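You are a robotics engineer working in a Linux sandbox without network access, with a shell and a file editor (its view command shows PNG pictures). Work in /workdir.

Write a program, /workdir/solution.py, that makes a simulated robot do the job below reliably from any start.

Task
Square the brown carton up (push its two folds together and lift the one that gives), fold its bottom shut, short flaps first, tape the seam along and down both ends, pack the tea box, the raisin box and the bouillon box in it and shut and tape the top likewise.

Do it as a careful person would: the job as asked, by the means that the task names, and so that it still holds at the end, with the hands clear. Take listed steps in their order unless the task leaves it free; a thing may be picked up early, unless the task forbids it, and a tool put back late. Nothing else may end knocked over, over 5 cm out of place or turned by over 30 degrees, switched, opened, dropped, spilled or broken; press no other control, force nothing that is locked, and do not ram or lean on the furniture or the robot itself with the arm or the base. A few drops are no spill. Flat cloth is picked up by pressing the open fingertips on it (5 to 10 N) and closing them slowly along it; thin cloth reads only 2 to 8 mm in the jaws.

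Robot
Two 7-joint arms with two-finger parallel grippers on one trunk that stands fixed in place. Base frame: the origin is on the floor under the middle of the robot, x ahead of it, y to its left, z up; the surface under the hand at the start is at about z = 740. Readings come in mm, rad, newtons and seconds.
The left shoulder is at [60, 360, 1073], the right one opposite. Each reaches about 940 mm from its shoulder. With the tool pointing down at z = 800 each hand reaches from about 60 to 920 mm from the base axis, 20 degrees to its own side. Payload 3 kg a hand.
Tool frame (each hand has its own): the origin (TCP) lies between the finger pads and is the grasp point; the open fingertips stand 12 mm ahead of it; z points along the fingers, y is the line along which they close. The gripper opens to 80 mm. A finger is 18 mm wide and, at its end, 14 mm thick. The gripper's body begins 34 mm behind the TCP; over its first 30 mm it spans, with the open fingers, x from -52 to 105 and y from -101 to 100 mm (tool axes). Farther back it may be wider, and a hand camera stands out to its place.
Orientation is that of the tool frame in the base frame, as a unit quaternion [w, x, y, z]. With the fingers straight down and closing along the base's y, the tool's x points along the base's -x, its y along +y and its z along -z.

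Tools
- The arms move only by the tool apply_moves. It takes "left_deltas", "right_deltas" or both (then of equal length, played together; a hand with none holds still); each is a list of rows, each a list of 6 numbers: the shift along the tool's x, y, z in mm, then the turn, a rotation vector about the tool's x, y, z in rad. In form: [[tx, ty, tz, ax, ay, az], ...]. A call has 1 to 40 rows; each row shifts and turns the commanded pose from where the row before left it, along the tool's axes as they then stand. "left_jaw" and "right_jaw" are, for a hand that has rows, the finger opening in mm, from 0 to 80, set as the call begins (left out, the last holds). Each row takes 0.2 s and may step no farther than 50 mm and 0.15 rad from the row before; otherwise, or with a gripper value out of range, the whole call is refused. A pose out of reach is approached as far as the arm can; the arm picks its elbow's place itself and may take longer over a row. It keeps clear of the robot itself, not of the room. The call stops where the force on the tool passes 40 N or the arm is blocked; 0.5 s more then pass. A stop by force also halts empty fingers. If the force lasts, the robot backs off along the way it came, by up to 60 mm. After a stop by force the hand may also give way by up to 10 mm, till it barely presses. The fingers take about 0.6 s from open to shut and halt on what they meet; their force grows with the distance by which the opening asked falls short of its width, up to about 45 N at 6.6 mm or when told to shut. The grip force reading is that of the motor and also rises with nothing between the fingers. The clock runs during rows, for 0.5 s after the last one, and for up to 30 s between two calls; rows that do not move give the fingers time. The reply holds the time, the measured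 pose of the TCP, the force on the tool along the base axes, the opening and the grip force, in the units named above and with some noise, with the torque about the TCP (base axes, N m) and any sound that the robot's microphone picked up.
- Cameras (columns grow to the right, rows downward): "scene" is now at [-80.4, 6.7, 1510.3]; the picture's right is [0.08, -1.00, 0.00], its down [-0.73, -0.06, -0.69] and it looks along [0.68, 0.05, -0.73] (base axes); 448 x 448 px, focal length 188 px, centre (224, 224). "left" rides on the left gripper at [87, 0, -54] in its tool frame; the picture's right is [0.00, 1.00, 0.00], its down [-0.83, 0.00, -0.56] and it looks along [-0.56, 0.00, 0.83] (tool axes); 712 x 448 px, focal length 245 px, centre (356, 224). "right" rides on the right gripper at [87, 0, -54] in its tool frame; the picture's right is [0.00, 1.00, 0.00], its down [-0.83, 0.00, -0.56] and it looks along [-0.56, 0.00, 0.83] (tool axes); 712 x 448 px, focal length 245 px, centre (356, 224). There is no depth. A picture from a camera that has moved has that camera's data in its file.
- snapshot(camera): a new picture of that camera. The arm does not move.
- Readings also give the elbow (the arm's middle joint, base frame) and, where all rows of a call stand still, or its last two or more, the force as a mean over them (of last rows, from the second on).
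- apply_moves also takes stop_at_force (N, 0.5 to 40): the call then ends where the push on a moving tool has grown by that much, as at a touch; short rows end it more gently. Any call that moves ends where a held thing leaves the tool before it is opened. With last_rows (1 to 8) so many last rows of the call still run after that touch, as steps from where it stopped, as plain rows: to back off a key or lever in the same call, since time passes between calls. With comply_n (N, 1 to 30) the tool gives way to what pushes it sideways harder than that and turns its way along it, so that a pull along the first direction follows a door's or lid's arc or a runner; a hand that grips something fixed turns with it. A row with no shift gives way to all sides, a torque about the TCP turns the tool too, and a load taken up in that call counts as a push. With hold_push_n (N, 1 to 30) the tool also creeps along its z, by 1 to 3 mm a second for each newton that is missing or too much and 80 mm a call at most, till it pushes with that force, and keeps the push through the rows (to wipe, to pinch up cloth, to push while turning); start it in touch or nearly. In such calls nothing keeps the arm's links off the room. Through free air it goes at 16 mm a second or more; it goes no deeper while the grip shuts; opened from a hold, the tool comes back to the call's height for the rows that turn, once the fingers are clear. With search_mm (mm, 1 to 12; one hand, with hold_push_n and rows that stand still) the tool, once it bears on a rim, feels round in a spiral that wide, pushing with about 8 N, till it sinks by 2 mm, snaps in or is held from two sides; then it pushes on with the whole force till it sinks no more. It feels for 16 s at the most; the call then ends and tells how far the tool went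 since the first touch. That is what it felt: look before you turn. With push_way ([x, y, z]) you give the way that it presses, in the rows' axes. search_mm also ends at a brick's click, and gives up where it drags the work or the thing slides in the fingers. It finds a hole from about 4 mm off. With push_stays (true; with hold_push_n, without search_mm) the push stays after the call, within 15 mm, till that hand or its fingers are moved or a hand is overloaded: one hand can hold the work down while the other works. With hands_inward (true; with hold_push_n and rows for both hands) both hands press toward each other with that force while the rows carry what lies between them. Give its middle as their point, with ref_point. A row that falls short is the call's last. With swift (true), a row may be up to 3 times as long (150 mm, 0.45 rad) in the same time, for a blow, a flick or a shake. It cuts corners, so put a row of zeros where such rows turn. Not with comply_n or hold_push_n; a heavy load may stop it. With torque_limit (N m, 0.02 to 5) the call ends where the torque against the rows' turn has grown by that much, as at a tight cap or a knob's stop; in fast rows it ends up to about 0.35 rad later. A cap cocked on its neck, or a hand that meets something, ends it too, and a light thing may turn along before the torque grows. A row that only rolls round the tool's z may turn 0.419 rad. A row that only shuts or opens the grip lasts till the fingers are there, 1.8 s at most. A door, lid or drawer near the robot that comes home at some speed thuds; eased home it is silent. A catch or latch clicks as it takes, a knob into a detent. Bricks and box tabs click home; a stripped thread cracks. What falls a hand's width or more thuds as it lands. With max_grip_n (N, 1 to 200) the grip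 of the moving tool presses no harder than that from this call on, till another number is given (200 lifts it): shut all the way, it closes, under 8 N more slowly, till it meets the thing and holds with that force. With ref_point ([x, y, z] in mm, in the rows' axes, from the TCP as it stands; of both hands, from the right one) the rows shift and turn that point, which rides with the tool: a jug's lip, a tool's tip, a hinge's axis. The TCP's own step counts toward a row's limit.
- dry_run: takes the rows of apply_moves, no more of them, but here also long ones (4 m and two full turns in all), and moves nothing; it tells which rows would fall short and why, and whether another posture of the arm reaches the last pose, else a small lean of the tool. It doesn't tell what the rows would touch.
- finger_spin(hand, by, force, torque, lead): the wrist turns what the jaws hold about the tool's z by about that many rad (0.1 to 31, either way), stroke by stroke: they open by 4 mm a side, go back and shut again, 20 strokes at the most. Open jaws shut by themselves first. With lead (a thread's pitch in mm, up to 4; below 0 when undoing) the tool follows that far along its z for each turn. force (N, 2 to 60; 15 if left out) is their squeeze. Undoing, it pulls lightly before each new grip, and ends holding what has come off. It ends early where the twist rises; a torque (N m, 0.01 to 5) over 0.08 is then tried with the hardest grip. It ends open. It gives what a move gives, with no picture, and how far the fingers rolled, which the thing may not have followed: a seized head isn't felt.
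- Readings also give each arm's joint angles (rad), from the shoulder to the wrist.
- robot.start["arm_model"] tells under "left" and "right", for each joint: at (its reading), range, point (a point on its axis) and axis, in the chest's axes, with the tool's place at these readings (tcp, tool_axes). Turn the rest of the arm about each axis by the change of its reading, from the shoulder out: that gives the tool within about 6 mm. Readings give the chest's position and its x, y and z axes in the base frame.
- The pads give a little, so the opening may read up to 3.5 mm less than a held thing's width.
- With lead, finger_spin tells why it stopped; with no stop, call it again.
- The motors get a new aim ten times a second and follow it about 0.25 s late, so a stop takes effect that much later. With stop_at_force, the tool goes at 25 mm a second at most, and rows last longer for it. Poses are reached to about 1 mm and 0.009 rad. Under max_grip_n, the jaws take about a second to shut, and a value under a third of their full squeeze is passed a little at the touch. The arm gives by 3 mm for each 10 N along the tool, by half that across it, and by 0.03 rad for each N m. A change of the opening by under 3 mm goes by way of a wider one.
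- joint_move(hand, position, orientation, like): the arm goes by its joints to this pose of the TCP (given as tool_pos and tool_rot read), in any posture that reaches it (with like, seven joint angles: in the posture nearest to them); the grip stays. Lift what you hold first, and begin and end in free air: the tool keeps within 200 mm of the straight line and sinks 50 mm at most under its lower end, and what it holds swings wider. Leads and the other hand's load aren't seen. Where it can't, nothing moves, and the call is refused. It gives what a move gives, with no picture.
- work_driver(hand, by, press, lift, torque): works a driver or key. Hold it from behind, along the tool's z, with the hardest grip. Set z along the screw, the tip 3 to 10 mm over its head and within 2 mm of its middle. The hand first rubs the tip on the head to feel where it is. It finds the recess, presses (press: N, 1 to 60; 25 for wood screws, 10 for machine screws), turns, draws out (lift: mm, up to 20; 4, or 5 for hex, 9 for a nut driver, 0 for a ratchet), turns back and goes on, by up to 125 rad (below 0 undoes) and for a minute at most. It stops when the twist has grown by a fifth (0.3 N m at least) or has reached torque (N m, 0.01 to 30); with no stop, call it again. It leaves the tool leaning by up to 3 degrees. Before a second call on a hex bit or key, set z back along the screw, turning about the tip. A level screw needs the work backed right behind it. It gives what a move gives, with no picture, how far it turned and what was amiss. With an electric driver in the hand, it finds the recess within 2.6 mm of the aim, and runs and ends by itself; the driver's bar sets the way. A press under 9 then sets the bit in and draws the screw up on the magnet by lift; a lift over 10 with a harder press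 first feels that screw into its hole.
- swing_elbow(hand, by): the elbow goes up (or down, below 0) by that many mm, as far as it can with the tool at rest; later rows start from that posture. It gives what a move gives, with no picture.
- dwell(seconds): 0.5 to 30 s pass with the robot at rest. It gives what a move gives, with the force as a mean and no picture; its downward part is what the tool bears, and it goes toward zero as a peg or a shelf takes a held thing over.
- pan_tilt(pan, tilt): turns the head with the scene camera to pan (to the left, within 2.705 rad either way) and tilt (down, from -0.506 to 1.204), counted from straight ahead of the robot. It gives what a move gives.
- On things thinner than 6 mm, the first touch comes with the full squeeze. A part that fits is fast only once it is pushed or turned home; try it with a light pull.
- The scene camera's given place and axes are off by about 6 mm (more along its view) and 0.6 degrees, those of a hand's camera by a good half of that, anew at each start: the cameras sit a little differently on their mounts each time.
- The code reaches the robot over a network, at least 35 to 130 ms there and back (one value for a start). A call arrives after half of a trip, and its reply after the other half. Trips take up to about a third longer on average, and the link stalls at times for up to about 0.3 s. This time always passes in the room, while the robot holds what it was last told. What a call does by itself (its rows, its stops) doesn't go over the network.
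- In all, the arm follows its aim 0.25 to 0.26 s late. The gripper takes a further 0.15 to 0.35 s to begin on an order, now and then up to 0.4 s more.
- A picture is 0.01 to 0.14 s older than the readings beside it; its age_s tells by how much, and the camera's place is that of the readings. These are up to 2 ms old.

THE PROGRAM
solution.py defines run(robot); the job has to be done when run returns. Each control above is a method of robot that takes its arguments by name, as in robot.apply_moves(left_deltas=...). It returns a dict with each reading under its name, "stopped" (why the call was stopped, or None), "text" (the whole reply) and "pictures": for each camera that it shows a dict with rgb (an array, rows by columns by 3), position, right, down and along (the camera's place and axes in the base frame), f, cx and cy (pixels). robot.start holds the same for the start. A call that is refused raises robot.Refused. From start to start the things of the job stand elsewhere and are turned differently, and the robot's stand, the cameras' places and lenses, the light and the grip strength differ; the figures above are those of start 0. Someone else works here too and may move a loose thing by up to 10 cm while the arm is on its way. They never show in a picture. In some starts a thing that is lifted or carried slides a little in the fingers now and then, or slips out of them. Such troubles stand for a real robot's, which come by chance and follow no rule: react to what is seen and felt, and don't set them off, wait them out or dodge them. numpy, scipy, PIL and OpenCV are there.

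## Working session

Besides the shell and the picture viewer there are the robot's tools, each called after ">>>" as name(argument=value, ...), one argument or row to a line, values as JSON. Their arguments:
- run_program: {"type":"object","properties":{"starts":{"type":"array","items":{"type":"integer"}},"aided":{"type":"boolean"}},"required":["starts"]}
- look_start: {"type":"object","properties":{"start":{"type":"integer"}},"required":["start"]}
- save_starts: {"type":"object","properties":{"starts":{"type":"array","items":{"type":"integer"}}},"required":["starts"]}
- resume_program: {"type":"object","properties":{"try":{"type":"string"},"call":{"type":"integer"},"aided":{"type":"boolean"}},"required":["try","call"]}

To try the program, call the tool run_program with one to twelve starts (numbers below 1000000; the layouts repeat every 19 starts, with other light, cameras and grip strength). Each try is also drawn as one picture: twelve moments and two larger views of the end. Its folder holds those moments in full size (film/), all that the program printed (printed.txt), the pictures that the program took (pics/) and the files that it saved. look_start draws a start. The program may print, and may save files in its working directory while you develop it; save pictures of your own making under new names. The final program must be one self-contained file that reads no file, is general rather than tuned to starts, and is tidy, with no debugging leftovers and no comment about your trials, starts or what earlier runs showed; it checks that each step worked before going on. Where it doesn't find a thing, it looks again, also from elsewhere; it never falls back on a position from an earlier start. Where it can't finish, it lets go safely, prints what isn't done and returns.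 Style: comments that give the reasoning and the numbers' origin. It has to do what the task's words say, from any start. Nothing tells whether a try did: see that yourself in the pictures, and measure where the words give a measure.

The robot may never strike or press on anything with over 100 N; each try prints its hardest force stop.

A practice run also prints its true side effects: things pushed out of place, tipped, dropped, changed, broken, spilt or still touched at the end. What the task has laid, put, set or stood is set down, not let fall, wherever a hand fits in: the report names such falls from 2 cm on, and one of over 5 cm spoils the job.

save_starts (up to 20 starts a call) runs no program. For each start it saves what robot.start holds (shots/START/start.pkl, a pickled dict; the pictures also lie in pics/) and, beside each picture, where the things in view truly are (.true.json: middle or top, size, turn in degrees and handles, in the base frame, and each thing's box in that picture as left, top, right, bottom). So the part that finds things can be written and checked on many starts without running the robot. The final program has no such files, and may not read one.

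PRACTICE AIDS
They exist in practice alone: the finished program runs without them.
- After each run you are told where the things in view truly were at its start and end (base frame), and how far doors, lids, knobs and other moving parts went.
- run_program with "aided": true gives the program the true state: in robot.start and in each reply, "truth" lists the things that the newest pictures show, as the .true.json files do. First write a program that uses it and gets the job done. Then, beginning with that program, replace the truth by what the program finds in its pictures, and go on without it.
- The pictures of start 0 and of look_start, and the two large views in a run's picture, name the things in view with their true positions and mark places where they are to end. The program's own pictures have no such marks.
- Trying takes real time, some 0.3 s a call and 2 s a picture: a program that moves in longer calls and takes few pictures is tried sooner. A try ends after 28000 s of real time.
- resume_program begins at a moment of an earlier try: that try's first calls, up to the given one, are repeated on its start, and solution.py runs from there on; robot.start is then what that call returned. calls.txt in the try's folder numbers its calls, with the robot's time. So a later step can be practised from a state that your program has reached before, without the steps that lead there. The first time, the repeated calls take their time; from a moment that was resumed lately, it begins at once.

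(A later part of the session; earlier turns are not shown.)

View /workdir/pics/v.png

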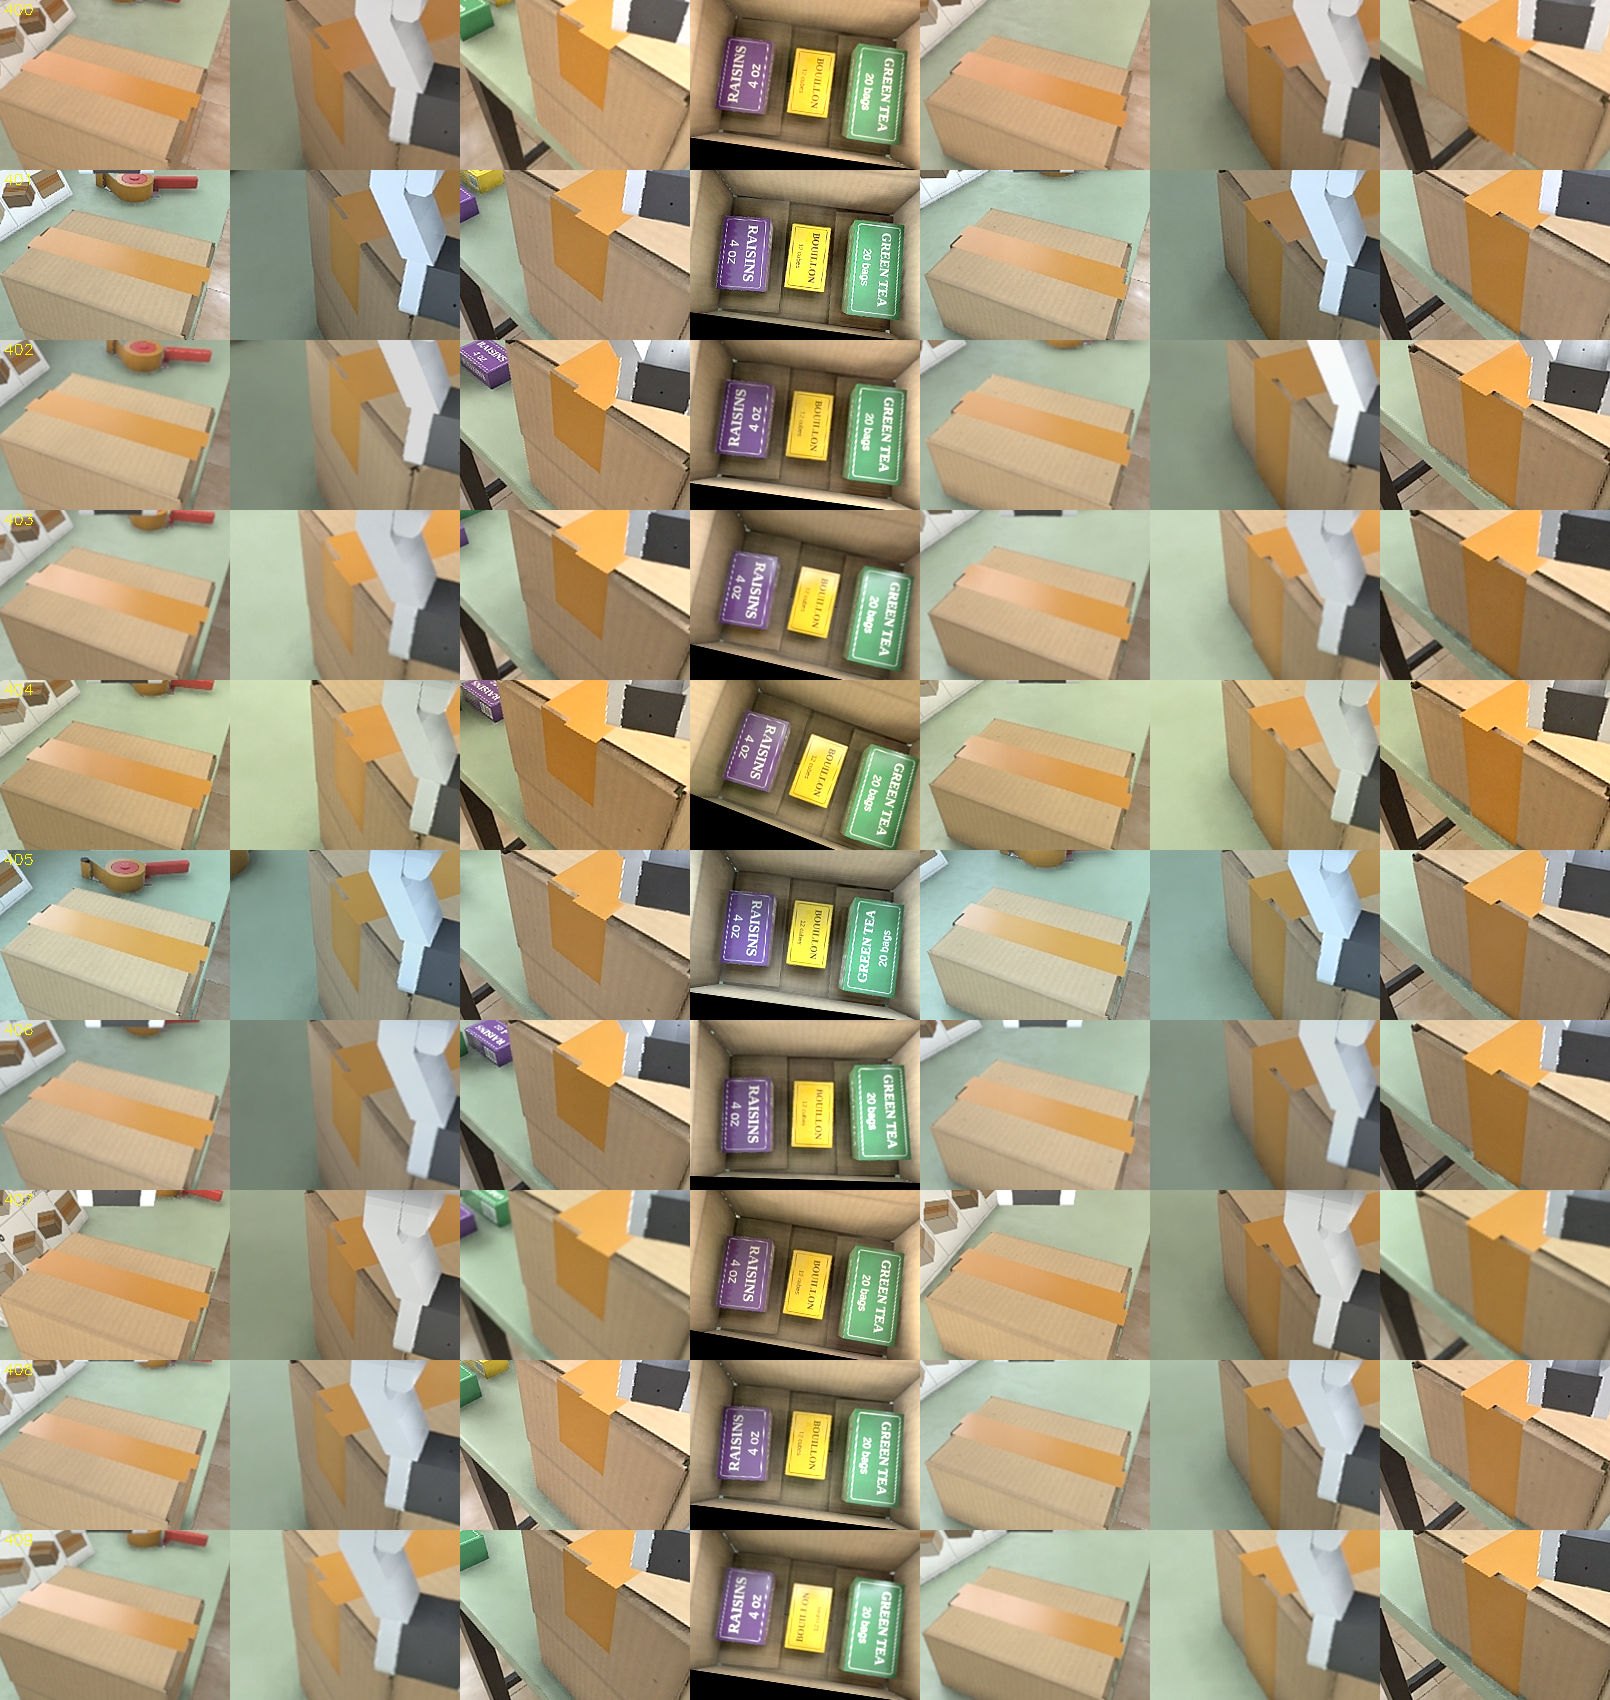

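```bash
cd /workdir && cmp solution.py /tmp/final_v2.py && echo same && ls runs/105_start408 && ls runs/105_start408/pics | head -80 && sed -n 25,50p runs/105_start408/calls.txt | cut -c1-260
```

```text
same
calls.txt
film
film.png
pics
printed.txt
solution.py
000_left.json
000_left.png
000_right.json
000_right.png
000_scene.json
000_scene.png
002_left.json
002_left.png
003_right.json
003_right.png
006_left.json
006_left.png
007_right.json
007_right.png
009_left.json
009_left.png
010_right.json
010_right.png
013_left.json
013_left.png
024_left.json
024_left.png
027_left.json
027_left.png
038_left.json
038_left.png
040_left.json
040_left.png
051_left.json
051_left.png
052_right.json
052_right.png
055_left.json
055_left.png
065_left.json
065_left.png
076_left.json
076_left.png
082_left.json
082_left.png
083_right.json
083_right.png
092_left.json
092_left.png
093_right.json
093_right.png
101_left.json
101_left.png
102_right.json
102_right.png
109_left.json
109_left.png
110_right.json
110_right.png
118_left.json
118_left.png
119_right.json
119_right.png
131_left.json
131_left.png
132_right.json
132_right.png
140_left.json
140_left.png
141_right.json
141_right.png
147_left.json
147_left.png
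148_right.json
148_right.png
154_left.json
154_left.png
155_right.json
155_right.png
164_left.json
164_left.png
165_right.json
165_right.png
178_right.json
178_right.png
25 45.0 s apply_moves
26 46.2 s apply_moves
27 49.3 s apply_moves
28 51.9 s apply_moves
29 52.9 s apply_moves
30 54.2 s apply_moves
31 54.3 s snapshot
32 56.8 s apply_moves
33 56.9 s snapshot
34 58.5 s apply_moves
35 60.2 s apply_moves
36 63.7 s apply_moves
37 65.6 s apply_moves
38 70.0 s apply_moves
39 72.0 s apply_moves
40 74.1 s joint_move
41 74.2 s snapshot
42 74.3 s snapshot
43 76.1 s apply_moves
44 76.2 s snapshot
45 78.3 s apply_moves
46 80.0 s apply_moves
47 83.7 s apply_moves
48 86.5 s apply_moves
49 87.9 s apply_moves
50 88.7 s apply_moves
```

```bash
cd /workdir && sed -n 1,420p solution.py
```

```text
"""Set up a flat carton, tape its bottom, pack three boxes in it, and shut and tape its top.

Lengths are in mm, angles in degrees, forces in N, places in the robot's base frame.
A pose is a pair (position, 3 x 3 axes).

The carton weighs under 1 N and a crease takes about 0.3 N m to bend, so one hand alone would only
shove it about. Every fold is therefore made by both hands against each other, or by one while the
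other holds, and the carton is turned between steps so that the flaps in work lie left and right.
"""
import contextlib
import copy
import itertools
import math

import cv2
import numpy as np
from scipy.spatial.transform import Rotation

# ---------------------------------------------------------------- geometry

X, Y, Z = np.eye(3)
SIDES = {"left": 1, "right": -1}
TABLE = 740.0


def vec(*numbers):
    return np.array(numbers, float)


def norm(v):
    return float(np.linalg.norm(v))


def sin(angle):
    return math.sin(math.radians(angle))


def cos(angle):
    return math.cos(math.radians(angle))


def wrap(angle, period=360):
    return (angle + period / 2) % period - period / 2


def span(start, end, step):
    """Even steps from start to end, both included, none longer than step."""
    return np.linspace(start, end, max(1, math.ceil(abs(end - start) / step)) + 1)


def heading(angle):
    return vec(cos(angle), sin(angle), 0)


def turn(axis, angle):
    return cv2.Rodrigues(np.asarray(axis, float) * math.radians(angle))[0]


def axes(fingers, camera_side):
    return np.column_stack([camera_side, np.cross(fingers, camera_side), fingers])


def leaning(out, lean):
    """Axes of a hand whose camera is on the side `out` and whose wrist leans that way from upright."""
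    return axes(-cos(lean) * Z - sin(lean) * out, cos(lean) * out - sin(lean) * Z)


DOWN = leaning(-X, 0)


def with_point(point, R, at):
    """The pose with axes R that brings `point` of the tool frame to the place `at`."""
    return np.asarray(at, float) - R @ np.asarray(point, float), R


class Frame:
    """A place and heading on the table. Heights stay those of the base frame."""

    def __init__(self, x, y, yaw=0.0):
        self.origin, self.yaw, self.R = vec(x, y, 0), yaw, turn(Z, yaw)

    def points(self, P):
        return self.origin + np.asarray(P, float) @ self.R.T

    def local(self, P):
        return (np.asarray(P, float) - self.origin) @ self.R

    def pose(self, pose):
        return self.points(pose[0]), self.R @ pose[1]

    def toward(self, other, part):
        x, y, _ = self.origin + part * (other.origin - self.origin)
        return Frame(x, y, self.yaw + part * (other.yaw - self.yaw))


# ---------------------------------------------------------------- the things, as sets of convex parts

# The sizes below are measured on the things themselves. For being found in pictures, each thing has:
#   state, doubt   the numbers that place and shape it, and how unsure each is before a look
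#   colours        those of its parts
#   blot           height and size of the first colour's patch, and how far from that the thing's middle may be
#   sectors        the ranges of headings from each of which a search keeps its best guess
#   guises()       other ways in which it may be found: fallen on another side, half open, with flaps sprung up

CUBE = np.array(list(itertools.product((0, 1), repeat=3)), float)

# The carton is 210 x 150 mm inside, of 3.5 mm board. Heights count from the middle of its walls.
LENGTH, WIDTH, BOARD, FLAP = 210.0, 150.0, 3.5, 75.0
END, SIDE = (LENGTH + BOARD) / 2, (WIDTH + BOARD) / 2   # from the middle to a short, a long flap's crease
SHORT_CREASE, LONG_CREASE = 47.0, 51.0                  # the long flaps fold over the short ones
SEALED = LONG_CREASE + BOARD / 2                        # to the outside of a shut end
OPEN = LONG_CREASE + FLAP                               # to the edge of an open one

BOXES = {"tea": (105.0, 56.0, 40.0), "raisin": (85.0, 54.0, 30.0), "bouillon": (75.0, 45.0, 32.0)}

# The tape gun lies on its side. Its frame has x from the handle toward the roller, and z up.
GUN_HEIGHT = 29.0                       # of that frame over the table
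# The gun is held on its handle, as near the reel as the fingers fit. Even there its weight turns it
# between the pads till the handle's end lies against the hand, at 19 degrees; so it is taken that way.
GUN_GRIP, GUN_HOLD = vec(-41, -16.7, 0), leaning(-X, 19)
GUN_ROLLER = vec(142, -50.5, 0)
ROLLER_RADIUS = 12.0


def block(low, high):
    return np.asarray(low, float) + CUBE * np.subtract(high, low)


def drum(x, y, radius, *heights):
    return np.array([vec(x, y, z) + radius * heading(angle) for z in heights for angle in range(0, 360, 15)])


GUN_HANDLE = np.vstack([block(vec(-152.5, -27.7, -17) + bevel, vec(-22, -5.7, 15) - bevel)
                        for bevel in 3.5 - 3.5 * np.eye(3)])
GUN_HUB, GUN_REEL = drum(37, 9.8, 37.4, 24), drum(37, 9.8, 53.5, -25, 23)
# The nose is the roller with the tape's run to it from the reel.
GUN_NOSE = np.vstack([drum(*GUN_ROLLER[:2], ROLLER_RADIUS, -25, 23), drum(85, 35, 0.5, -25, 23)])
GUN_PLATE = vec((149, -49, -28), (64, 20, -28), (-42, 20, -28), (-42, -34, -28), (139, -56, -28))


class Gun:
    """State: x, y, yaw, and how far its nose is tipped up. After a fall it may also be rolled about its handle."""
    name = "tape gun"
    blot, sectors = (785, 120, 110), [range(low, low + 60, 6) for low in range(-180, 180, 60)]
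    RESTS = [(0, 0), (-90, 24), (-90, -27), (90, 7), (180, 0)]      # roll and tip with which it comes to rest

    def __init__(self, place=(0, 0, 0), roll=0, tip=0):
        self.roll = roll
        # The tape has the carton's colour, so it is matched only where the red hub is hidden.
        self.colours = ["red", "card", "card", "steel"] if roll else ["red"]
        self.shapes = [GUN_HANDLE, GUN_REEL, GUN_NOSE, GUN_PLATE] if roll else [GUN_HANDLE, GUN_HUB]
        # Upside down the fingers have to stay behind the side plate; on edge they grip it too.
        offset, self.width = {0: ((0, 0, 0), 22.0), 90: ((6, 0, -7), 44.0), 180: ((-18, 0, 0), 22.0)}[abs(roll)]
        self.grip = GUN_GRIP + offset
        self.state, self.doubt = vec(*place, tip), vec(30, 30, 15, 10 if roll else 0.01)

    def frame(self):
        return Frame(*self.state[:3])

    def guises(self):
        return [vars(Gun(self.state[:3], *rest)) for rest in self.RESTS]

    def points(self, P, state):
        R = turn(Y, -state[3]) @ turn(X, self.roll)
        height = max(GUN_HEIGHT, -min(np.vstack([GUN_REEL, GUN_NOSE]) @ R[2]))
        return Frame(*state[:3]).points(P @ R.T + (TABLE + height) * Z)

    def parts(self, state):
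        return [self.points(shape, state) for shape in self.shapes]

    def grasp(self):
        return self.points(self.grip, self.state), self.frame().R @ turn(Y, -self.state[3]) @ GUN_HOLD


class Box:
    """State: x, y, yaw. The size is given as it lies: length, width, height."""
    sectors = [range(-90, 90, 6)]
    ON_FLAP = TABLE + 107   # a spread flap sags till it is nearly level, so a box that falls on it may stay there

    def __init__(self, name, size):
        self.name, self.size, self.base = name + " box", vec(*size), TABLE
        self.colours = [name, "shaded tea"] if name == "tea" else [name]
        self.state, self.doubt = np.zeros(3), vec(30, 30, 20)
        self.home = None    # the hand's pose when it was taken for packing

    def frame(self):
        return Frame(*self.state[:3])

    @property
    def blot(self):
        return self.base + 20, 60, 30

    def guises(self):
        return [{"size": self.size[order], "base": base} for order in ([0, 2, 1], [0, 1, 2])
                for base in ([TABLE, self.ON_FLAP] if self.home else [TABLE])]

    def parts(self, state):
        return [Frame(*state).points((CUBE - (0.5, 0.5, 0)) * self.size + self.base * Z)]


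class Carton:
    """State: x, y, yaw, the angle between its walls, and how far the four flaps in work are folded in.

    Its own axes are a (along the seam), b (across) and c (out of the end in work). Standing or
    lying, yaw is the heading of a; on end, that of c. The flaps are those at +a, -a, +b and -b.
    """
    name, colours = "carton", ["card"]
    blot, sectors = (747, 260, 70), [range(-90, 90, 6)]
    ATTITUDES = {"standing": np.eye(3), "lying": np.column_stack([X, Z, -Y]), "on end": np.column_stack([-Z, Y, X])}

    def __init__(self, attitude, sealed, x, y, yaw, corner=90.0, flaps=(0, 0, 0, 0)):
        self.attitude, self.sealed = attitude, sealed     # sealed: the end that is not in work is shut
        self.state = vec(x, y, yaw, corner, *flaps)
        self.doubt = vec(30, 30, 15, 5, 10, 10, 10, 10)

    def frame(self, quarter=0):
        """The carton's place; with quarter = 90, turned so that the seam runs along the frame's y."""
        x, y, yaw = self.state[:3]
        return Frame(x, y, yaw - quarter)

    @property
    def middle(self):
        """Height of the walls' middle when it stands."""
        return TABLE + (SEALED if self.sealed else OPEN)

    @property
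    def rim(self):
        return self.middle + LONG_CREASE

    @property
    def flaps(self):
        return self.state[4:]

    def guises(self):
        if self.attitude == "lying":
            return [{"state": vec(*self.state[:3], corner, 0, 0, 0, 0), "doubt": vec(30, 30, 15, 10, 1, 1, 1, 1)}
                    for corner in (163, 138, 114)]
        return [{"state": vec(*self.state[:4], *np.minimum(self.flaps, (60, 60, 42, 42)))}]

    def parts(self, state):
        a, b = X * LENGTH / 2, heading(state[3]) * WIDTH / 2
        panels = []
        for (middle, along, crease), fold in zip(
                ((a, b, SHORT_CREASE), (-a, -b, SHORT_CREASE), (b, -a, LONG_CREASE), (-b, a, LONG_CREASE)), state[4:]):
            out = vec(along[1], -along[0], 0) / norm(along)
            centre = middle + out * BOARD / 2
            panels.append((centre - crease * Z, 2 * along, BOARD * out, 2 * crease * Z))
            # The slots between the flaps take about 2.5 mm off each of their sides.
            slotted = 2 * along * (1 - 2.5 / norm(along))
            for up, angle in ((Z, fold), (-Z, 90.0 * self.sealed)):
                panels.append((centre + crease * up, slotted, BOARD * (cos(angle) * out + sin(angle) * up),
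                               FLAP * (cos(angle) * up - sin(angle) * out)))
        panels = np.array(panels)
        corners = (panels[:, :1] + (CUBE - (0.5, 0.5, 0)) @ panels[:, 1:]) @ self.ATTITUDES[self.attitude].T
        height = {"standing": self.middle, "lying": TABLE + BOARD + b[1], "on end": TABLE + BOARD + LENGTH / 2}
        return list(Frame(*state[:3]).points(corners + height[self.attitude] * Z))



# ---------------------------------------------------------------- seeing

# Colours are judged by log(R/G) and log(B/G), which shade does not change. The table is the
# reference for a camera's cast; white lies at WHITE from it. Glare only moves a colour toward
# white, so each material keeps its direction from there: (hue from, hue to, least saturation).
WHITE = vec(0.07, 0.16)
HUES = {"table": (227, 266, 0.07), "card": (288, 334, 0.12), "red": (336, 375, 0.33),
        "tea": (185, 225, 0.11), "raisin": (25, 85, 0.07), "bouillon": (267, 289, 0.2), "steel": (0, 0, 0),
        # In shade the tea box takes on the table's hue, but it stays much deeper in colour.
        "shaded tea": (225, 245, 0.36),
        # In the carton the light is browner, and the floor differs from the bouillon box only in saturation.
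        "tea inside": (185, 245, 0.11), "raisin inside": (25, 85, 0.07), "bouillon inside": (267, 295, 0.68)}


class View:
    """One picture, with its camera's geometry and its pixels sorted by material."""

    def __init__(self, picture, cast, mount):
        self.mount, self.floor = mount, False
        self.eye = vec(*picture["position"])
        self.axes = np.column_stack([picture["right"], picture["down"], picture["along"]])
        self.focal, self.centre = picture["f"], vec(picture["cx"], picture["cy"]) - 0.5
        self.rgb = cv2.GaussianBlur(np.asarray(picture["rgb"], np.float32), (0, 0), 0.8)
        self.shape = self.rgb.shape[:2]
        logs = np.log(self.rgb + 4)
        chroma = logs[..., [0, 2]] - logs[..., [1]]
        self.cast = self.table_colour(chroma, cast)
        self.tint = (chroma - self.cast - WHITE).astype(np.float32)
        self.saturation = np.hypot(self.tint[..., 0], self.tint[..., 1])
        self.hue = np.degrees(np.arctan2(self.tint[..., 1], self.tint[..., 0]))

    def table_colour(self, chroma, guess):
        """The commonest colour near the guess, among unclipped pixels where the table should be."""
        x, y = self.ground(TABLE)
        bright = self.rgb.max(axis=2)
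        sample = chroma[(x > 590) & (x < 950) & (y > -750) & (y < 330) & (bright > 40) & (bright < 240)][::7]
        if guess is None:
            # Whatever the cast, the table is the greenest of the large surfaces.
            guess = np.median(sample[sample[:, 0] < np.percentile(sample[:, 0], 35)], axis=0)
        for radius in (0.17, 0.1, 0.06, 0.04, 0.04):
            near = sample[np.linalg.norm(sample - guess, axis=1) < radius]
            if len(near) > 150:
                guess = np.median(near, axis=0)
        return guess

    def camera(self):
        """Place and axes of the camera, corrected by how it sits on its mount."""
        return self.eye + self.axes @ self.mount[:3], self.axes @ cv2.Rodrigues(np.radians(self.mount[3:]))[0]

    def project(self, points):
        eye, R = self.camera()
        seen = (points - eye) @ R
        return self.centre + self.focal * seen[..., :2] / np.maximum(seen[..., 2:], 1.0)

    def ground(self, height):
        """x and y at which each pixel's ray comes down to that height."""
        eye, R = self.camera()
        rows, columns = np.indices(self.shape, dtype=np.float32)
        u, v = (columns - self.centre[0]) / self.focal, (rows - self.centre[1]) / self.focal
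        ray = [R[i, 0] * u + R[i, 1] * v + R[i, 2] for i in range(3)]
        reach = (height - eye[2]) / np.minimum(ray[2], -1e-3)
        return eye[0] + reach * ray[0], eye[1] + reach * ray[1]

    def mask(self, colour):
        low, high, saturation = HUES[colour]
        return ((self.hue - low) % 360 < high - low) & (self.saturation > saturation)

    def evidence(self, *colours):
        """1 on these colours, 0 on others, and in between on what is grey: print, glare or the robot."""
        image = np.where(self.saturation < 0.07, 0.3, 0)
        for colour in colours:
            image = np.where(self.mask(colour), np.where(self.floor & (colour == "card"), np.nan, 1), image)
        return image.astype(np.float32)

    def leave_out_floor(self, table):
        """The floor is as brown as the carton, so brown seen past the table's edge tells nothing."""
        x, y = self.ground(TABLE)
        self.floor = (x < table.front + 3) | (y > table.left - 3)

    def read(self, image, pixels, outside=0.0):
        flat = np.asarray(pixels, np.float32).reshape(-1, pixels.shape[-2], 2)
        values = cv2.remap(image, flat, None, cv2.INTER_LINEAR, borderValue=(outside,) * 3)
        return values.reshape(pixels.shape[:-1] + image.shape[2:])

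    def holds(self, pixels, border=3):
        return np.all((pixels > border) & (pixels < vec(*self.shape[::-1]) - border - 1), axis=-1)


def outline(view, thing, spacing=5.0):
    """Points on a thing's outline in a view: their two corners, the share of the second, the normal, the pixel."""
    parts = thing.parts(thing.state)
    pixels = view.project(np.vstack(parts))
    hulls, first = [], 0
    for part in parts:
        hull = cv2.convexHull(pixels[first:first + len(part)].astype(np.float32), returnPoints=False)
        hulls.append(first + hull[:, 0])
        first += len(part)
    start, end = np.concatenate(hulls), np.concatenate([np.roll(hull, -1) for hull in hulls])
    edges = pixels[end] - pixels[start]
    lengths = np.maximum(np.linalg.norm(edges, axis=1), 1e-6)
    normals = edges[:, ::-1] * (1, -1) / lengths[:, None]
    counts = np.minimum(np.round(lengths / spacing), 60).astype(int)
    # Steel has no colour of its own, so it only hides what is behind it.
    counts *= np.repeat(np.resize(thing.colours, len(parts)) != "steel", [len(hull) for hull in hulls])
    edge = np.repeat(np.arange(len(counts)), counts)
    share = np.concatenate([(np.arange(n) + 0.5) / max(n, 1) for n in counts])[:, None]
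    corners = np.vstack(parts)
    at = view.project(corners[start[edge]] * (1 - share) + corners[end[edge]] * share)
    keep = view.holds(at)
    bounds = np.cumsum([0] + [len(hull) for hull in hulls[:-1]])
    for beyond in (1.0, 4.0):
        depth = (at + beyond * normals[edge]) @ normals.T - np.sum(pixels[start] * normals, axis=1)
        keep &= np.maximum.reduceat(depth, bounds, axis=1).min(axis=1) > 0 if len(at) else keep
    return start[edge][keep], end[edge][keep], share[keep], normals[edge][keep], at[keep]


def find_edges(view, evidence, at, normals, reach):
    """How far along each normal the colour ends, in pixels, and whether it clearly does."""
    steps = np.arange(-reach - 4, reach + 4.5, 1.0)
    profile = view.read(evidence, at[:, None] + steps[:, None] * normals[:, None], np.nan)
    drop = np.nan_to_num(sum(profile[:, 4 - k:len(steps) - 4 - k] - profile[:, 4 + k:len(steps) - 4 + k]
                             for k in range(1, 5)) / 4)
    best = np.argmax(drop * (1 - 0.3 * (steps[4:-4] / reach) ** 2), axis=1)
    found = drop[np.arange(len(at)), best] > 0.4
    # Colour bleeds a little across an edge; the edge itself is where the picture changes fastest.
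    fine = steps[4:-4][best][:, None] + np.arange(-2.25, 2.3, 0.5)
    change = np.sum(np.diff(view.read(view.rgb, at[:, None] + fine[..., None] * normals[:, None]), axis=1) ** 2, axis=2)
    weight = change ** 2 + 1e-6
    return np.sum(weight * (fine[:, 1:] - 0.25), axis=1) / weight.sum(axis=1), found


def fit(things, views, reaches=(14, 10, 6, 4, 3, 3), mounts=()):
    """Moves the things, and the given camera mounts, till the outlines lie on the pictures' edges.

    Returns the share of outline points that then lie on an edge.
    """
    unknowns = [thing.state for thing in things] + list(mounts)
    # A hand's camera sits about 3.5 mm and 0.35 degrees off its stated place.
    doubt = np.concatenate([thing.doubt for thing in things] + [vec(3, 3, 3, 0.3, 0.3, 0.3)] * len(mounts))
    prior = np.concatenate(unknowns)
    slots = [(array, i) for array in unknowns for i in range(len(array))]
    evidence = {(thing, view): view.evidence(*thing.colours) for thing in things for view in views}
    matches = []

    def misses():
        corners = {thing: np.vstack(thing.parts(thing.state)) for thing in things}
        return np.concatenate([
            np.sum((view.project(corners[thing][a] * (1 - share) + corners[thing][b] * share) - edge) * normals, axis=1)
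            for thing, view, a, b, share, normals, edge in matches])

    for reach in reaches:
        matches, total = [], 0
        for thing, view in evidence:
            a, b, share, normals, at = outline(view, thing)
            if len(at):
                offset, ok = find_edges(view, evidence[thing, view], at, normals, reach)
                edge = at + offset[:, None] * normals
                matches.append((thing, view, a[ok], b[ok], share[ok], normals[ok], edge[ok]))
                total += np.sum(np.isfinite(view.read(evidence[thing, view], at + 4 * normals)))
        if sum(len(match[2]) for match in matches) < 8:
            return 0.0
```

```bash
cd /workdir && sed -n 420,860p solution.py
```

```text
            return 0.0
        miss, slopes = misses(), []
        for array, i in slots:
            array[i] += 0.01
            slopes.append((misses() - miss) / 0.01)
            array[i] -= 0.01
        slopes, step = np.array(slopes).T, np.zeros(len(slots))
        for tolerance in (reach, reach / 2, reach / 3, reach / 3):
            # Neighbouring points err alike, so each counts as a measurement good to about 2 pixels.
            weighted = slopes.T * (0.25 / (1 + ((miss + slopes @ step) / tolerance) ** 2) ** 2)
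            step = np.linalg.solve(weighted @ slopes + np.diag(doubt ** -2.0),
                                   (prior - np.concatenate(unknowns)) / doubt ** 2 - weighted @ miss)
        for (array, i), change in zip(slots, step):
            array[i] += change
    # An edge may be off by 2 pixels or, from close by, by the 3 mm to which the camera's place is known.
    allowed = [np.full(len(a), max(2, 3 * view.focal / norm(thing.frame().origin + (TABLE + 30) * Z - view.eye)))
               for thing, view, a, *_ in matches]
    return float(np.sum(np.abs(misses()) < np.concatenate(allowed)) / max(total, len(miss)))


def search(thing, views, radius):
    """Places and headings, around the thing's present ones, at which most of it has its colours: the best first."""
    chance = np.random.default_rng(0)
    parts = thing.parts(thing.state)
    body = thing.frame().local([chance.dirichlet(np.full(len(part), 1.2 / len(part)), 180 // len(parts)) @ part
                                for part in parts])
    main = np.resize(thing.colours, len(parts)) == thing.colours[0]
    # Parts of other colours than the first may shine or hide each other, but they never look like the table.
    layers = [(view, np.vstack(body[which]), cv2.GaussianBlur(np.nan_to_num(image, nan=0.5), (0, 0), 3))
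              for view in views
              for which, image in ((main, view.evidence(thing.colours[0])), (~main, 1 - view.evidence("table")))
              if which.any()]
    steps = np.linspace(-radius, radius, 21)
    shifts = np.array([(x, y, 0) for x in steps for y in steps]) + thing.frame().origin
    found = []
    for yaws in thing.state[2] + np.array(thing.sectors):
        scores = np.array([sum(view.read(image, view.project(shifts[:, None] + points @ R.T), 0.3).mean(axis=1)
                               for view, points, image in layers) for R in (turn(Z, yaw) for yaw in yaws)])
        k, i = np.unravel_index(np.argmax(scores), scores.shape)
        found.append((-scores[k, i], shifts[i, 0], shifts[i, 1], yaws[k]))
    return [place for _, *place in sorted(found)]


def patch(views, colour, height, size, table):
    """Where on the table the views show most of a colour within a square of that size."""
    cell = 5.0
    x, y = np.meshgrid(np.arange(table.front, table.front + 480, cell), np.arange(table.left - 1320, table.left, cell))
    grid = np.dstack([x, y, np.full(x.shape, height)])
    votes, looks = np.zeros(x.shape, np.float32), np.zeros(x.shape, np.float32)
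    for view in views:
        pixels = view.project(grid)
        votes += view.read(view.mask(colour) * np.minimum(view.saturation / 0.3, 1), pixels)
        looks += view.holds(pixels)
    cells = int(size / cell) | 1
    density = cv2.GaussianBlur(votes / np.maximum(looks, 1), (0, 0), cells / 3, borderType=cv2.BORDER_CONSTANT)
    best = np.unravel_index(np.argmax(density), density.shape)
    return x[best], y[best]


def match(thing, views, radius, table):
    """Fits the thing after a search within that radius of its place, or all over the table for None."""
    if radius is None:
        height, size, radius = thing.blot
        thing.state[:2] = patch(views, thing.colours[0], height, size, table)
    fits, rest = [], thing.state[3:]
    for place in search(thing, views, radius) if radius else [thing.state[:3]]:
        thing.state = vec(*place, *rest)
        quality = fit([thing], views)
        # A small piece at a picture's border would fit in many ways.
        shown = min(max(view.holds(view.project(part)).mean() for view in views)
                    for part in thing.parts(thing.state)[:2])
        fits.append((quality * min(1, shown / 0.3), thing.state))
    quality, thing.state = max(fits, key=lambda one: one[0])
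    return quality


def darkness(views, frame, x):
    """How much darker than the card beside it the flat carton's flaps are along a line at that x."""
    rows = [end * y for end in (-1, 1) for y in range(60, 121, 5)]
    grid = frame.points([[(x + across, y, TABLE + 2 * BOARD) for across in range(-12, 13)] for y in rows])
    lines = [view.read(view.rgb, view.project(grid)).mean(axis=2) + 1
             for view in views if view.holds(view.project(grid)).all()]
    return sum(1 - np.median(line.min(axis=1) / np.median(line, axis=1)) for line in lines)


class Table:
    """The table's front edge (x) and left edge (y), found where its colour ends."""

    def __init__(self, views):
        x, y = np.meshgrid(np.arange(420, 760, 2.0), np.arange(-400, 700, 2.0), indexing="ij")
        grid = np.dstack([x, y, np.full(x.shape, TABLE)])
        votes = sum(view.read(view.mask("table").astype(np.float32), view.project(grid)) for view in views)
        green = votes / np.maximum(sum(view.holds(view.project(grid)) for view in views), 1)
        rows = green[:, y[0] < 300].mean(axis=1)
        self.front = float(x[np.argmax(rows[8:] - rows[:-8]) + 4, 0])
        columns = green[(x[:, 0] > self.front + 10) & (x[:, 0] < self.front + 70)].mean(axis=0)
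        self.left = float(y[0, np.argmax(np.cumsum((columns - 0.5) * (y[0] > 150)))])



# ---------------------------------------------------------------- moving

class Trouble(Exception):
    """A step that did not work, in words."""


SHOULDERS = {hand: vec(60, 360 * side, 1073) for hand, side in SIDES.items()}
# Joint angles with the elbow up and a little outward, for a hand above the work.
ELBOW_UP = [0.1, 0.0, 0.3, 2.2, 0.25, 0.8, -0.9]
# The two edges of the fingertips: on the camera's side, which is the lower one when the hand leans, and opposite.
HEEL, TOE = vec(9, 0, 12), vec(-9, 0, 12)
# Blocks in the tool frame around the gripper's body, its camera and the wrist, with about 8 to spare.
HAND = [((-32, -109, -105), (32, 109, -26)), ((0, -32, -105), (122, 32, -35)), ((-62, -62, -260), (62, 62, -85))]


def reaches(hand, pose, spare=14):
    """Whether the arm's 719 are enough: its wrist joint lies 209 behind the TCP and 88 off the tool's axis."""
    x, y, z = (SHOULDERS[hand] - pose[0]) @ pose[1]
    return math.hypot(math.hypot(x, y) - 88, z + 209) < 719 - spare


def shifted(pose, by):
    return pose[0] + by, pose[1]


def at_height(pose, z):
    return shifted(pose, (z - pose[0][2]) * Z)


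def row(start, end):
    """Shift and turn from one pose to another, in the axes of the first."""
    return np.concatenate([(end[0] - start[0]) @ start[1], Rotation.from_matrix(start[1].T @ end[1]).as_rotvec()])


def after(pose, step):
    return pose[0] + pose[1] @ step[:3], pose[1] @ cv2.Rodrigues(step[3:])[0]


def both(value):
    return dict.fromkeys(SIDES, value)


class Rig:
    """The robot, moved by poses in the base frame."""

    def __init__(self, robot):
        self.robot, self.reply = robot, robot.start
        self.aim = {hand: self.pose(hand) for hand in SIDES}
        self.mounts = {hand: np.zeros(6) for hand in SIDES}
        self.casts = both(None)

    def pose(self, hand):
        w, x, y, z = self.reply[hand + "_tool_rot"]
        return vec(*self.reply[hand + "_tool_pos"]), Rotation.from_quat([x, y, z, w]).as_matrix()

    def force(self, hand):
        return vec(*self.reply[hand + "_wrist_force"])

    def width(self, hand):
        return self.reply[hand + "_width"]

    def heard(self, sound):
        return sound in str(self.reply.get("heard"))

    def look(self, *hands):
        return [View(self.robot.snapshot(camera=hand)["pictures"][hand], self.casts[hand], self.mounts[hand])
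                for hand in hands]

    def call(self, control, **arguments):
        try:
            self.reply = control(**arguments)
        except self.robot.Refused as refusal:
            raise Trouble(str(refusal)) from refusal
        return self.reply["stopped"]

    def move(self, legs, step=40.0, jaws=None, rest=0, **options):
        """Leads the hands straight from leg to leg (each a dict of hand: pose), `step` mm in 0.2 s at most.

        Returns whether a touch that was asked for ended the move. Any other stop is a Trouble.
        """
        jaws = jaws or {}
        hands = [hand for hand in SIDES if hand in jaws or any(hand in leg for leg in legs)]
        track = [dict(self.aim)]
        for leg in legs:
            start = track[-1]
            ways = {hand: row(start[hand], leg.get(hand, start[hand])) for hand in hands}
            count = int(max(max(norm(way[:3]) / step, norm(way[3:]) / 0.14) for way in ways.values()) - 0.01) + 1
            track += [{hand: after(start[hand], ways[hand] * k / count) for hand in hands} for k in range(1, count + 1)]
        track += track[-1:] * rest
        for first in range(0, len(track) - 1, 40):
            part = track[first:first + 41]
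            rows = {hand + "_deltas": [row(a[hand], b[hand]).tolist() for a, b in zip(part, part[1:])]
                    for hand in hands}
            openings = {hand + "_jaw": float(width) for hand, width in jaws.items() if first == 0}
            stop = self.call(self.robot.apply_moves, **rows, **openings, **options)
            short = "out of reach" in self.reply["text"]
            # Rows count from the commanded poses. After a stop those are where the hands stand.
            if stop:
                self.aim = {hand: self.pose(hand) for hand in SIDES}
                if "as much as was asked" in stop:
                    return True
                raise Trouble(stop)
            for hand in hands:
                # An unloaded hand is within 1 mm of its pose, so leaning on the reading keeps errors from adding up.
                trust = 1 if short else vec(0.5, 0.5, 0.5, 0.1, 0.1, 0.1) * (norm(self.force(hand)) < 1.5)
                self.aim[hand] = after(part[-1][hand], trust * row(part[-1][hand], self.pose(hand)))
            if short and max(norm(self.aim[hand][0] - part[-1][hand][0]) for hand in hands) > 20:
                raise Trouble("a pose is out of reach")
        return False

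    def unwind(self, hand):
        """The arm picks its elbow's place itself, and in time lets it wander inward, into the other's way."""
        for _ in range(3):
            if abs(self.reply[hand + "_joint angles"][2] - ELBOW_UP[2]) < 0.5:
                return
            # Where the arm finds no way, nothing has moved, and the work can go on as it stands.
            with contextlib.suppress(Trouble):
                self.call(self.robot.joint_move, hand=hand, position=self.reply[hand + "_tool_pos"],
                          orientation=self.reply[hand + "_tool_rot"], like=ELBOW_UP)
                self.aim[hand] = self.pose(hand)

    def go(self, hand, *poses, jaw=None, **options):
        return self.move([{hand: pose} for pose in poses], jaws=None if jaw is None else {hand: jaw}, **options)

    def shift(self, hand, by, **options):
        return self.go(hand, shifted(self.aim[hand], by), **options)

    def press(self, hand, toward, least, weight=0.0):
        """Shifts the hand till it presses with `least` or a little more, or what it holds pries the jaws apart."""
        # The arm gives by about 1 mm for each newton at the roller, and by less than half that at the fingers.
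        width, give, way, step = self.width(hand), 1.0, 0.0, 0.0
        for _ in range(9):
            lack = least + 2.5 - (weight - self.force(hand)) @ toward
            if abs(lack) < 2.5 or self.width(hand) > width + 0.6:
                return way * toward
            if lack * step < 0:
                give /= 2.5
            step = np.clip(give * lack, -4, 4)
            self.shift(hand, step * toward, rest=5)
            way += step
        raise Trouble(f"the {hand} hand does not bear on the carton")

    def grip(self, hand, width, force=200):
        self.go(hand, self.aim[hand], jaw=width, max_grip_n=force)
        return self.width(hand)


# ---------------------------------------------------------------- poses of the hands at the carton

# A finger's corners along its length: it thickens from 14 at its end to 25 near the gripper's body.
FINGERS = np.array([(x, side * np.interp(z, (-22, -5), (25, 14)), z)
                    for x in (-9, 9) for side in (-1, 1) for z in np.arange(-34, 12.1, 0.5)])


def at_flap(crease, out, fold, radius, R, inside=False):
    """Fingers with axes R against a flap that is folded in by `fold`, their tips `radius` from its crease."""
    along = cos(fold) * Z - sin(fold) * out
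    face = (cos(fold) * out + sin(fold) * Z) * (-1 if inside else 1)
    corners = (FINGERS - 12 * Z) @ R.T
    sunk = -(corners[radius + corners @ along <= FLAP] @ face).min()
    return with_point(12 * Z, R, crease + radius * along + (sunk + BOARD / 2) * face)


def clamp(frame, x, z, half, pitch, lean=45):
    """Both hands against opposite walls. They lean outward, so that only the fingertips touch."""
    return {hand: frame.pose(with_point(TOE, turn(Y, pitch) @ leaning(side * Y, lean), (x, side * half, z)))
            for hand, side in SIDES.items()}


def overlooking(hand, place):
    """An upright hand, over all that stands on the table, whose camera has the place near the middle of its picture."""
    out = (SHOULDERS[hand] - place) * (1, 1, 0)
    return place + max(90, norm(out) - 760) * out / norm(out) + 1000 * Z, leaning(out / norm(out), 0)


def on_seam(frame, x, y, z):
    """The open left hand turned across the seam by 15 degrees, so that a fingertip is on each long flap."""
    return frame.pose(with_point(HEEL, leaning(heading(105), 45), (x, y, z)))


# ---------------------------------------------------------------- the job

# Where the hands go for the first look: x, y and the heading of the camera's side. Seeing the same
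# things with the hand turned three ways tells how each camera sits on its mount.
SURVEY = [{"left": (590, 180, 180), "right": (590, -330, 180)},
          {"left": (620, 20, 230), "right": (620, -430, 130)},
          {"left": (690, 190, 100), "right": (690, -500, 260)}]
SEEN, SURE = 0.55, 0.75     # shares of its outline at which a thing counts as found, and the search ends
WORK_ROOM = 230.0   # the leaning hands and their cameras come low within this of the carton's middle
OVER_FLAPS = 950.0  # at this height a box clears the spread flaps, and the fingers the upright one
TAIL = 45.0         # the tape goes this far down each end: just short of half the wall, as on the placard
AT_WALL = END + BOARD / 2 + ROLLER_RADIUS   # from the carton's middle to the roller's axle when it touches an end
LOW = TABLE + 55.0  # the roller's height on the way: the gun is heavy, and is carried no higher than need be
HOLD = 16.0         # pressed down this hard, the carton stays put under the roller
BOX_SQUEEZE = 25.0  # about ten times the heaviest box's weight, and no more, since they are of thin card
# For packing a box is held by its top 10 mm, with the camera tipped up, so that the hand stays over the rim.
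PACKING_GRIP = {"leans": (-12,), "depth": -2.0}
# For each roll of a fallen gun: a turn that takes it past its tipping point, and the dip that puts its nose down.
RIGHTING = {-90: (50, 0), 90: (-50, 7), 180: (90, 28)}


def footprint(thing, frame=None):
    """The rectangle that a thing covers where it is, or would cover at `frame`."""
    corners = thing.frame().local(np.vstack(thing.parts(thing.state)))
    return (frame or thing.frame()).points(block(corners.min(axis=0), corners.max(axis=0))[[0, 2, 6, 4]])[:, :2]


def finger_room(box, frame=None):
    """The rectangle that the fingers need to come down on a box: 8 of play and 14 of finger on each side."""
    half = vec(14, box.size[1] / 2 + 24, 0)
    return (frame or box.frame()).points(block(-half, half)[[0, 2, 6, 4]])[:, :2]


def gap(first, second):
    """The widest gap between two rectangles across any of their sides; below 0 they overlap."""
    sides = np.array([corners[i + 1] - corners[i] for corners in (first, second) for i in (0, 1)])
    a, b = (corners @ (sides.T / np.linalg.norm(sides, axis=1)) for corners in (first, second))
    return float(np.maximum(a.min(axis=0) - b.max(axis=0), b.min(axis=0) - a.max(axis=0)).max())


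class Job:
    def __init__(self, robot):
        self.rig = Rig(robot)
        self.table = self.spot = self.clearing = self.gun_home = None
        self.carton = Carton("lying", False, 0, 0, 60, corner=178)
        self.carton.doubt[3:] = 0.01
        self.gun = Gun()
        self.boxes = [Box(name, size) for name, size in BOXES.items()]
        self.loads = {}             # hand: the pose at which it took up what it carries
        self.fresh_tape = False     # a strip is on that has not been looked at yet

    # ---- looking

    def find(self, thing, views):
        """Fits the thing where it was last, else near there, else anywhere. Returns whether it is seen."""
        best, found = SEEN, None
        for radius in (0, 40, 120, None):
            for guise in [{}] + thing.guises():
                guess = copy.deepcopy(thing)
                vars(guess).update(guise)
                quality = match(guess, views, radius, self.table) - 0.08 * bool(guise)
                if quality > best:
                    best, found = quality, guess
                if best > SURE and radius == 0:
                    break
            if best > SURE:
                break
        if found:
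            vars(thing).update(vars(found))
        return found is not None

    def look(self, *hands):
        views = self.rig.look(*hands)
        for view in views:
            view.leave_out_floor(self.table)
        return views

    def survey(self):
        """Finds the table's edges and the things on it, and how the cameras sit."""
        things, views = [self.carton, self.gun] + self.boxes, []
        for offset in (vec(0, 0, 1020), vec(-40, -70, 1110), vec(20, 70, 970)):
            for stops in SURVEY:
                self.rig.move([{hand: (vec(x, y, 0) + offset, leaning(heading(side), 0))
                                for hand, (x, y, side) in stops.items()}], jaws=both(0))
                views = views[-4:] + self.rig.look(*SIDES)
            for k, hand in enumerate(SIDES):
                self.rig.casts[hand] = np.median([view.cast for view in views[k::2]], axis=0)
            self.table = Table(views)
            for view in views:
                view.leave_out_floor(self.table)
            for thing in things:
                match(thing, views, None, self.table)
            fit(things, views, (10, 8, 6, 4, 3), list(self.rig.mounts.values()))
            missing = [thing.name for thing in things if not self.find(thing, views)]
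            if not missing:
                break
        else:
            raise Trouble("not to be seen: " + ", ".join(missing))
        # Near the front edge the arms reach the far end of the seam; to the right there is room for the boxes.
        self.spot = Frame(max(645, self.table.front + 92), -30)
        # A fallen gun is set right ahead of the right arm, a gun's length from the carton.
        self.clearing = vec(self.table.front + 160, -470, 0)
        # The flat carton's outline is the same after a half turn, but the slots between its upper
        # flaps lie off its middle, away from the fold that gives.
        frame = self.carton.frame()
        ahead, behind = (darkness(views, frame, end * (LENGTH - WIDTH) / 2) for end in (1, -1))
        self.carton.state[2] = 90 + wrap(frame.yaw - 90 + 180 * (behind > ahead))

    def lookout(self, hand, rise=0.0):
        """A pose above and beside the work, from which the camera has the whole carton in view."""
        out = heading(180 - 65 * SIDES[hand])
        height = self.carton.rim + 190 if self.carton.attitude == "standing" else 1050
        return self.spot.origin + 155 * out + (height + rise) * Z, leaning(out, 15)

    def step_aside(self, *hands):
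        self.rig.move([{hand: shifted(self.lookout(hand), 230 * SIDES[hand] * Y) for hand in hands}])

    def see_carton(self, hands=tuple(SIDES)):
        for rise in (0, 70):
            self.rig.move([{hand: self.lookout(hand, rise) for hand in hands}], jaws=dict.fromkeys(hands, 0))
            for hand in hands:
                self.rig.unwind(hand)
            views = self.look(*hands)
            if self.find(self.carton, views):
                return views
        raise Trouble("the carton does not look as it should")

    @contextlib.contextmanager
    def leading_to(self, carton):
        """For work that should make the carton like this. Even if it is cut short, a look tells whether it did."""
        try:
            yield
        except Trouble as trouble:
            print("Cut short:", trouble)
            self.let_go()
        before, self.carton = self.carton, carton
        try:
            self.see_carton()
        except Trouble:
            self.carton = before
            raise

    def feel(self, hands, axis, least, what):
        if min(abs(self.rig.force(hand) @ axis) for hand in hands) < least:
            raise Trouble(f"{what} is not under the fingers")

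    # ---- handling loose things

    def gets_to(self, hand, pose, **margin):
        """Whether the arm reaches a pose at which the hand, fingers apart, is clear of the things on the table."""
        grid = np.array(list(itertools.product(np.linspace(0, 1, 9), repeat=3)))
        blocks = [part for thing in [self.carton] + self.boxes for part in thing.parts(thing.state)]
        points = np.vstack([part[0] + grid @ (part[[1, 2, 4]] - part[0]) for part in blocks]
                           + [self.gun.points(np.vstack([GUN_NOSE, GUN_REEL[GUN_REEL[:, 0] > 20]]), self.gun.state)])
        local = (points[points[:, 2] > TABLE + 12] - pose[0]) @ pose[1]
        brushes = any(np.all((low < local) & (local < high), axis=1).any() for low, high in HAND)
        return reaches(hand, pose, **margin) and not brushes

    def drag(self, hand, place, path, twist, jaw, depth):
        """Slides a thing over the table under the fingertips, which grip better than the table does."""
        out = (SHOULDERS[hand] - place) * (1, 1, 0)
```

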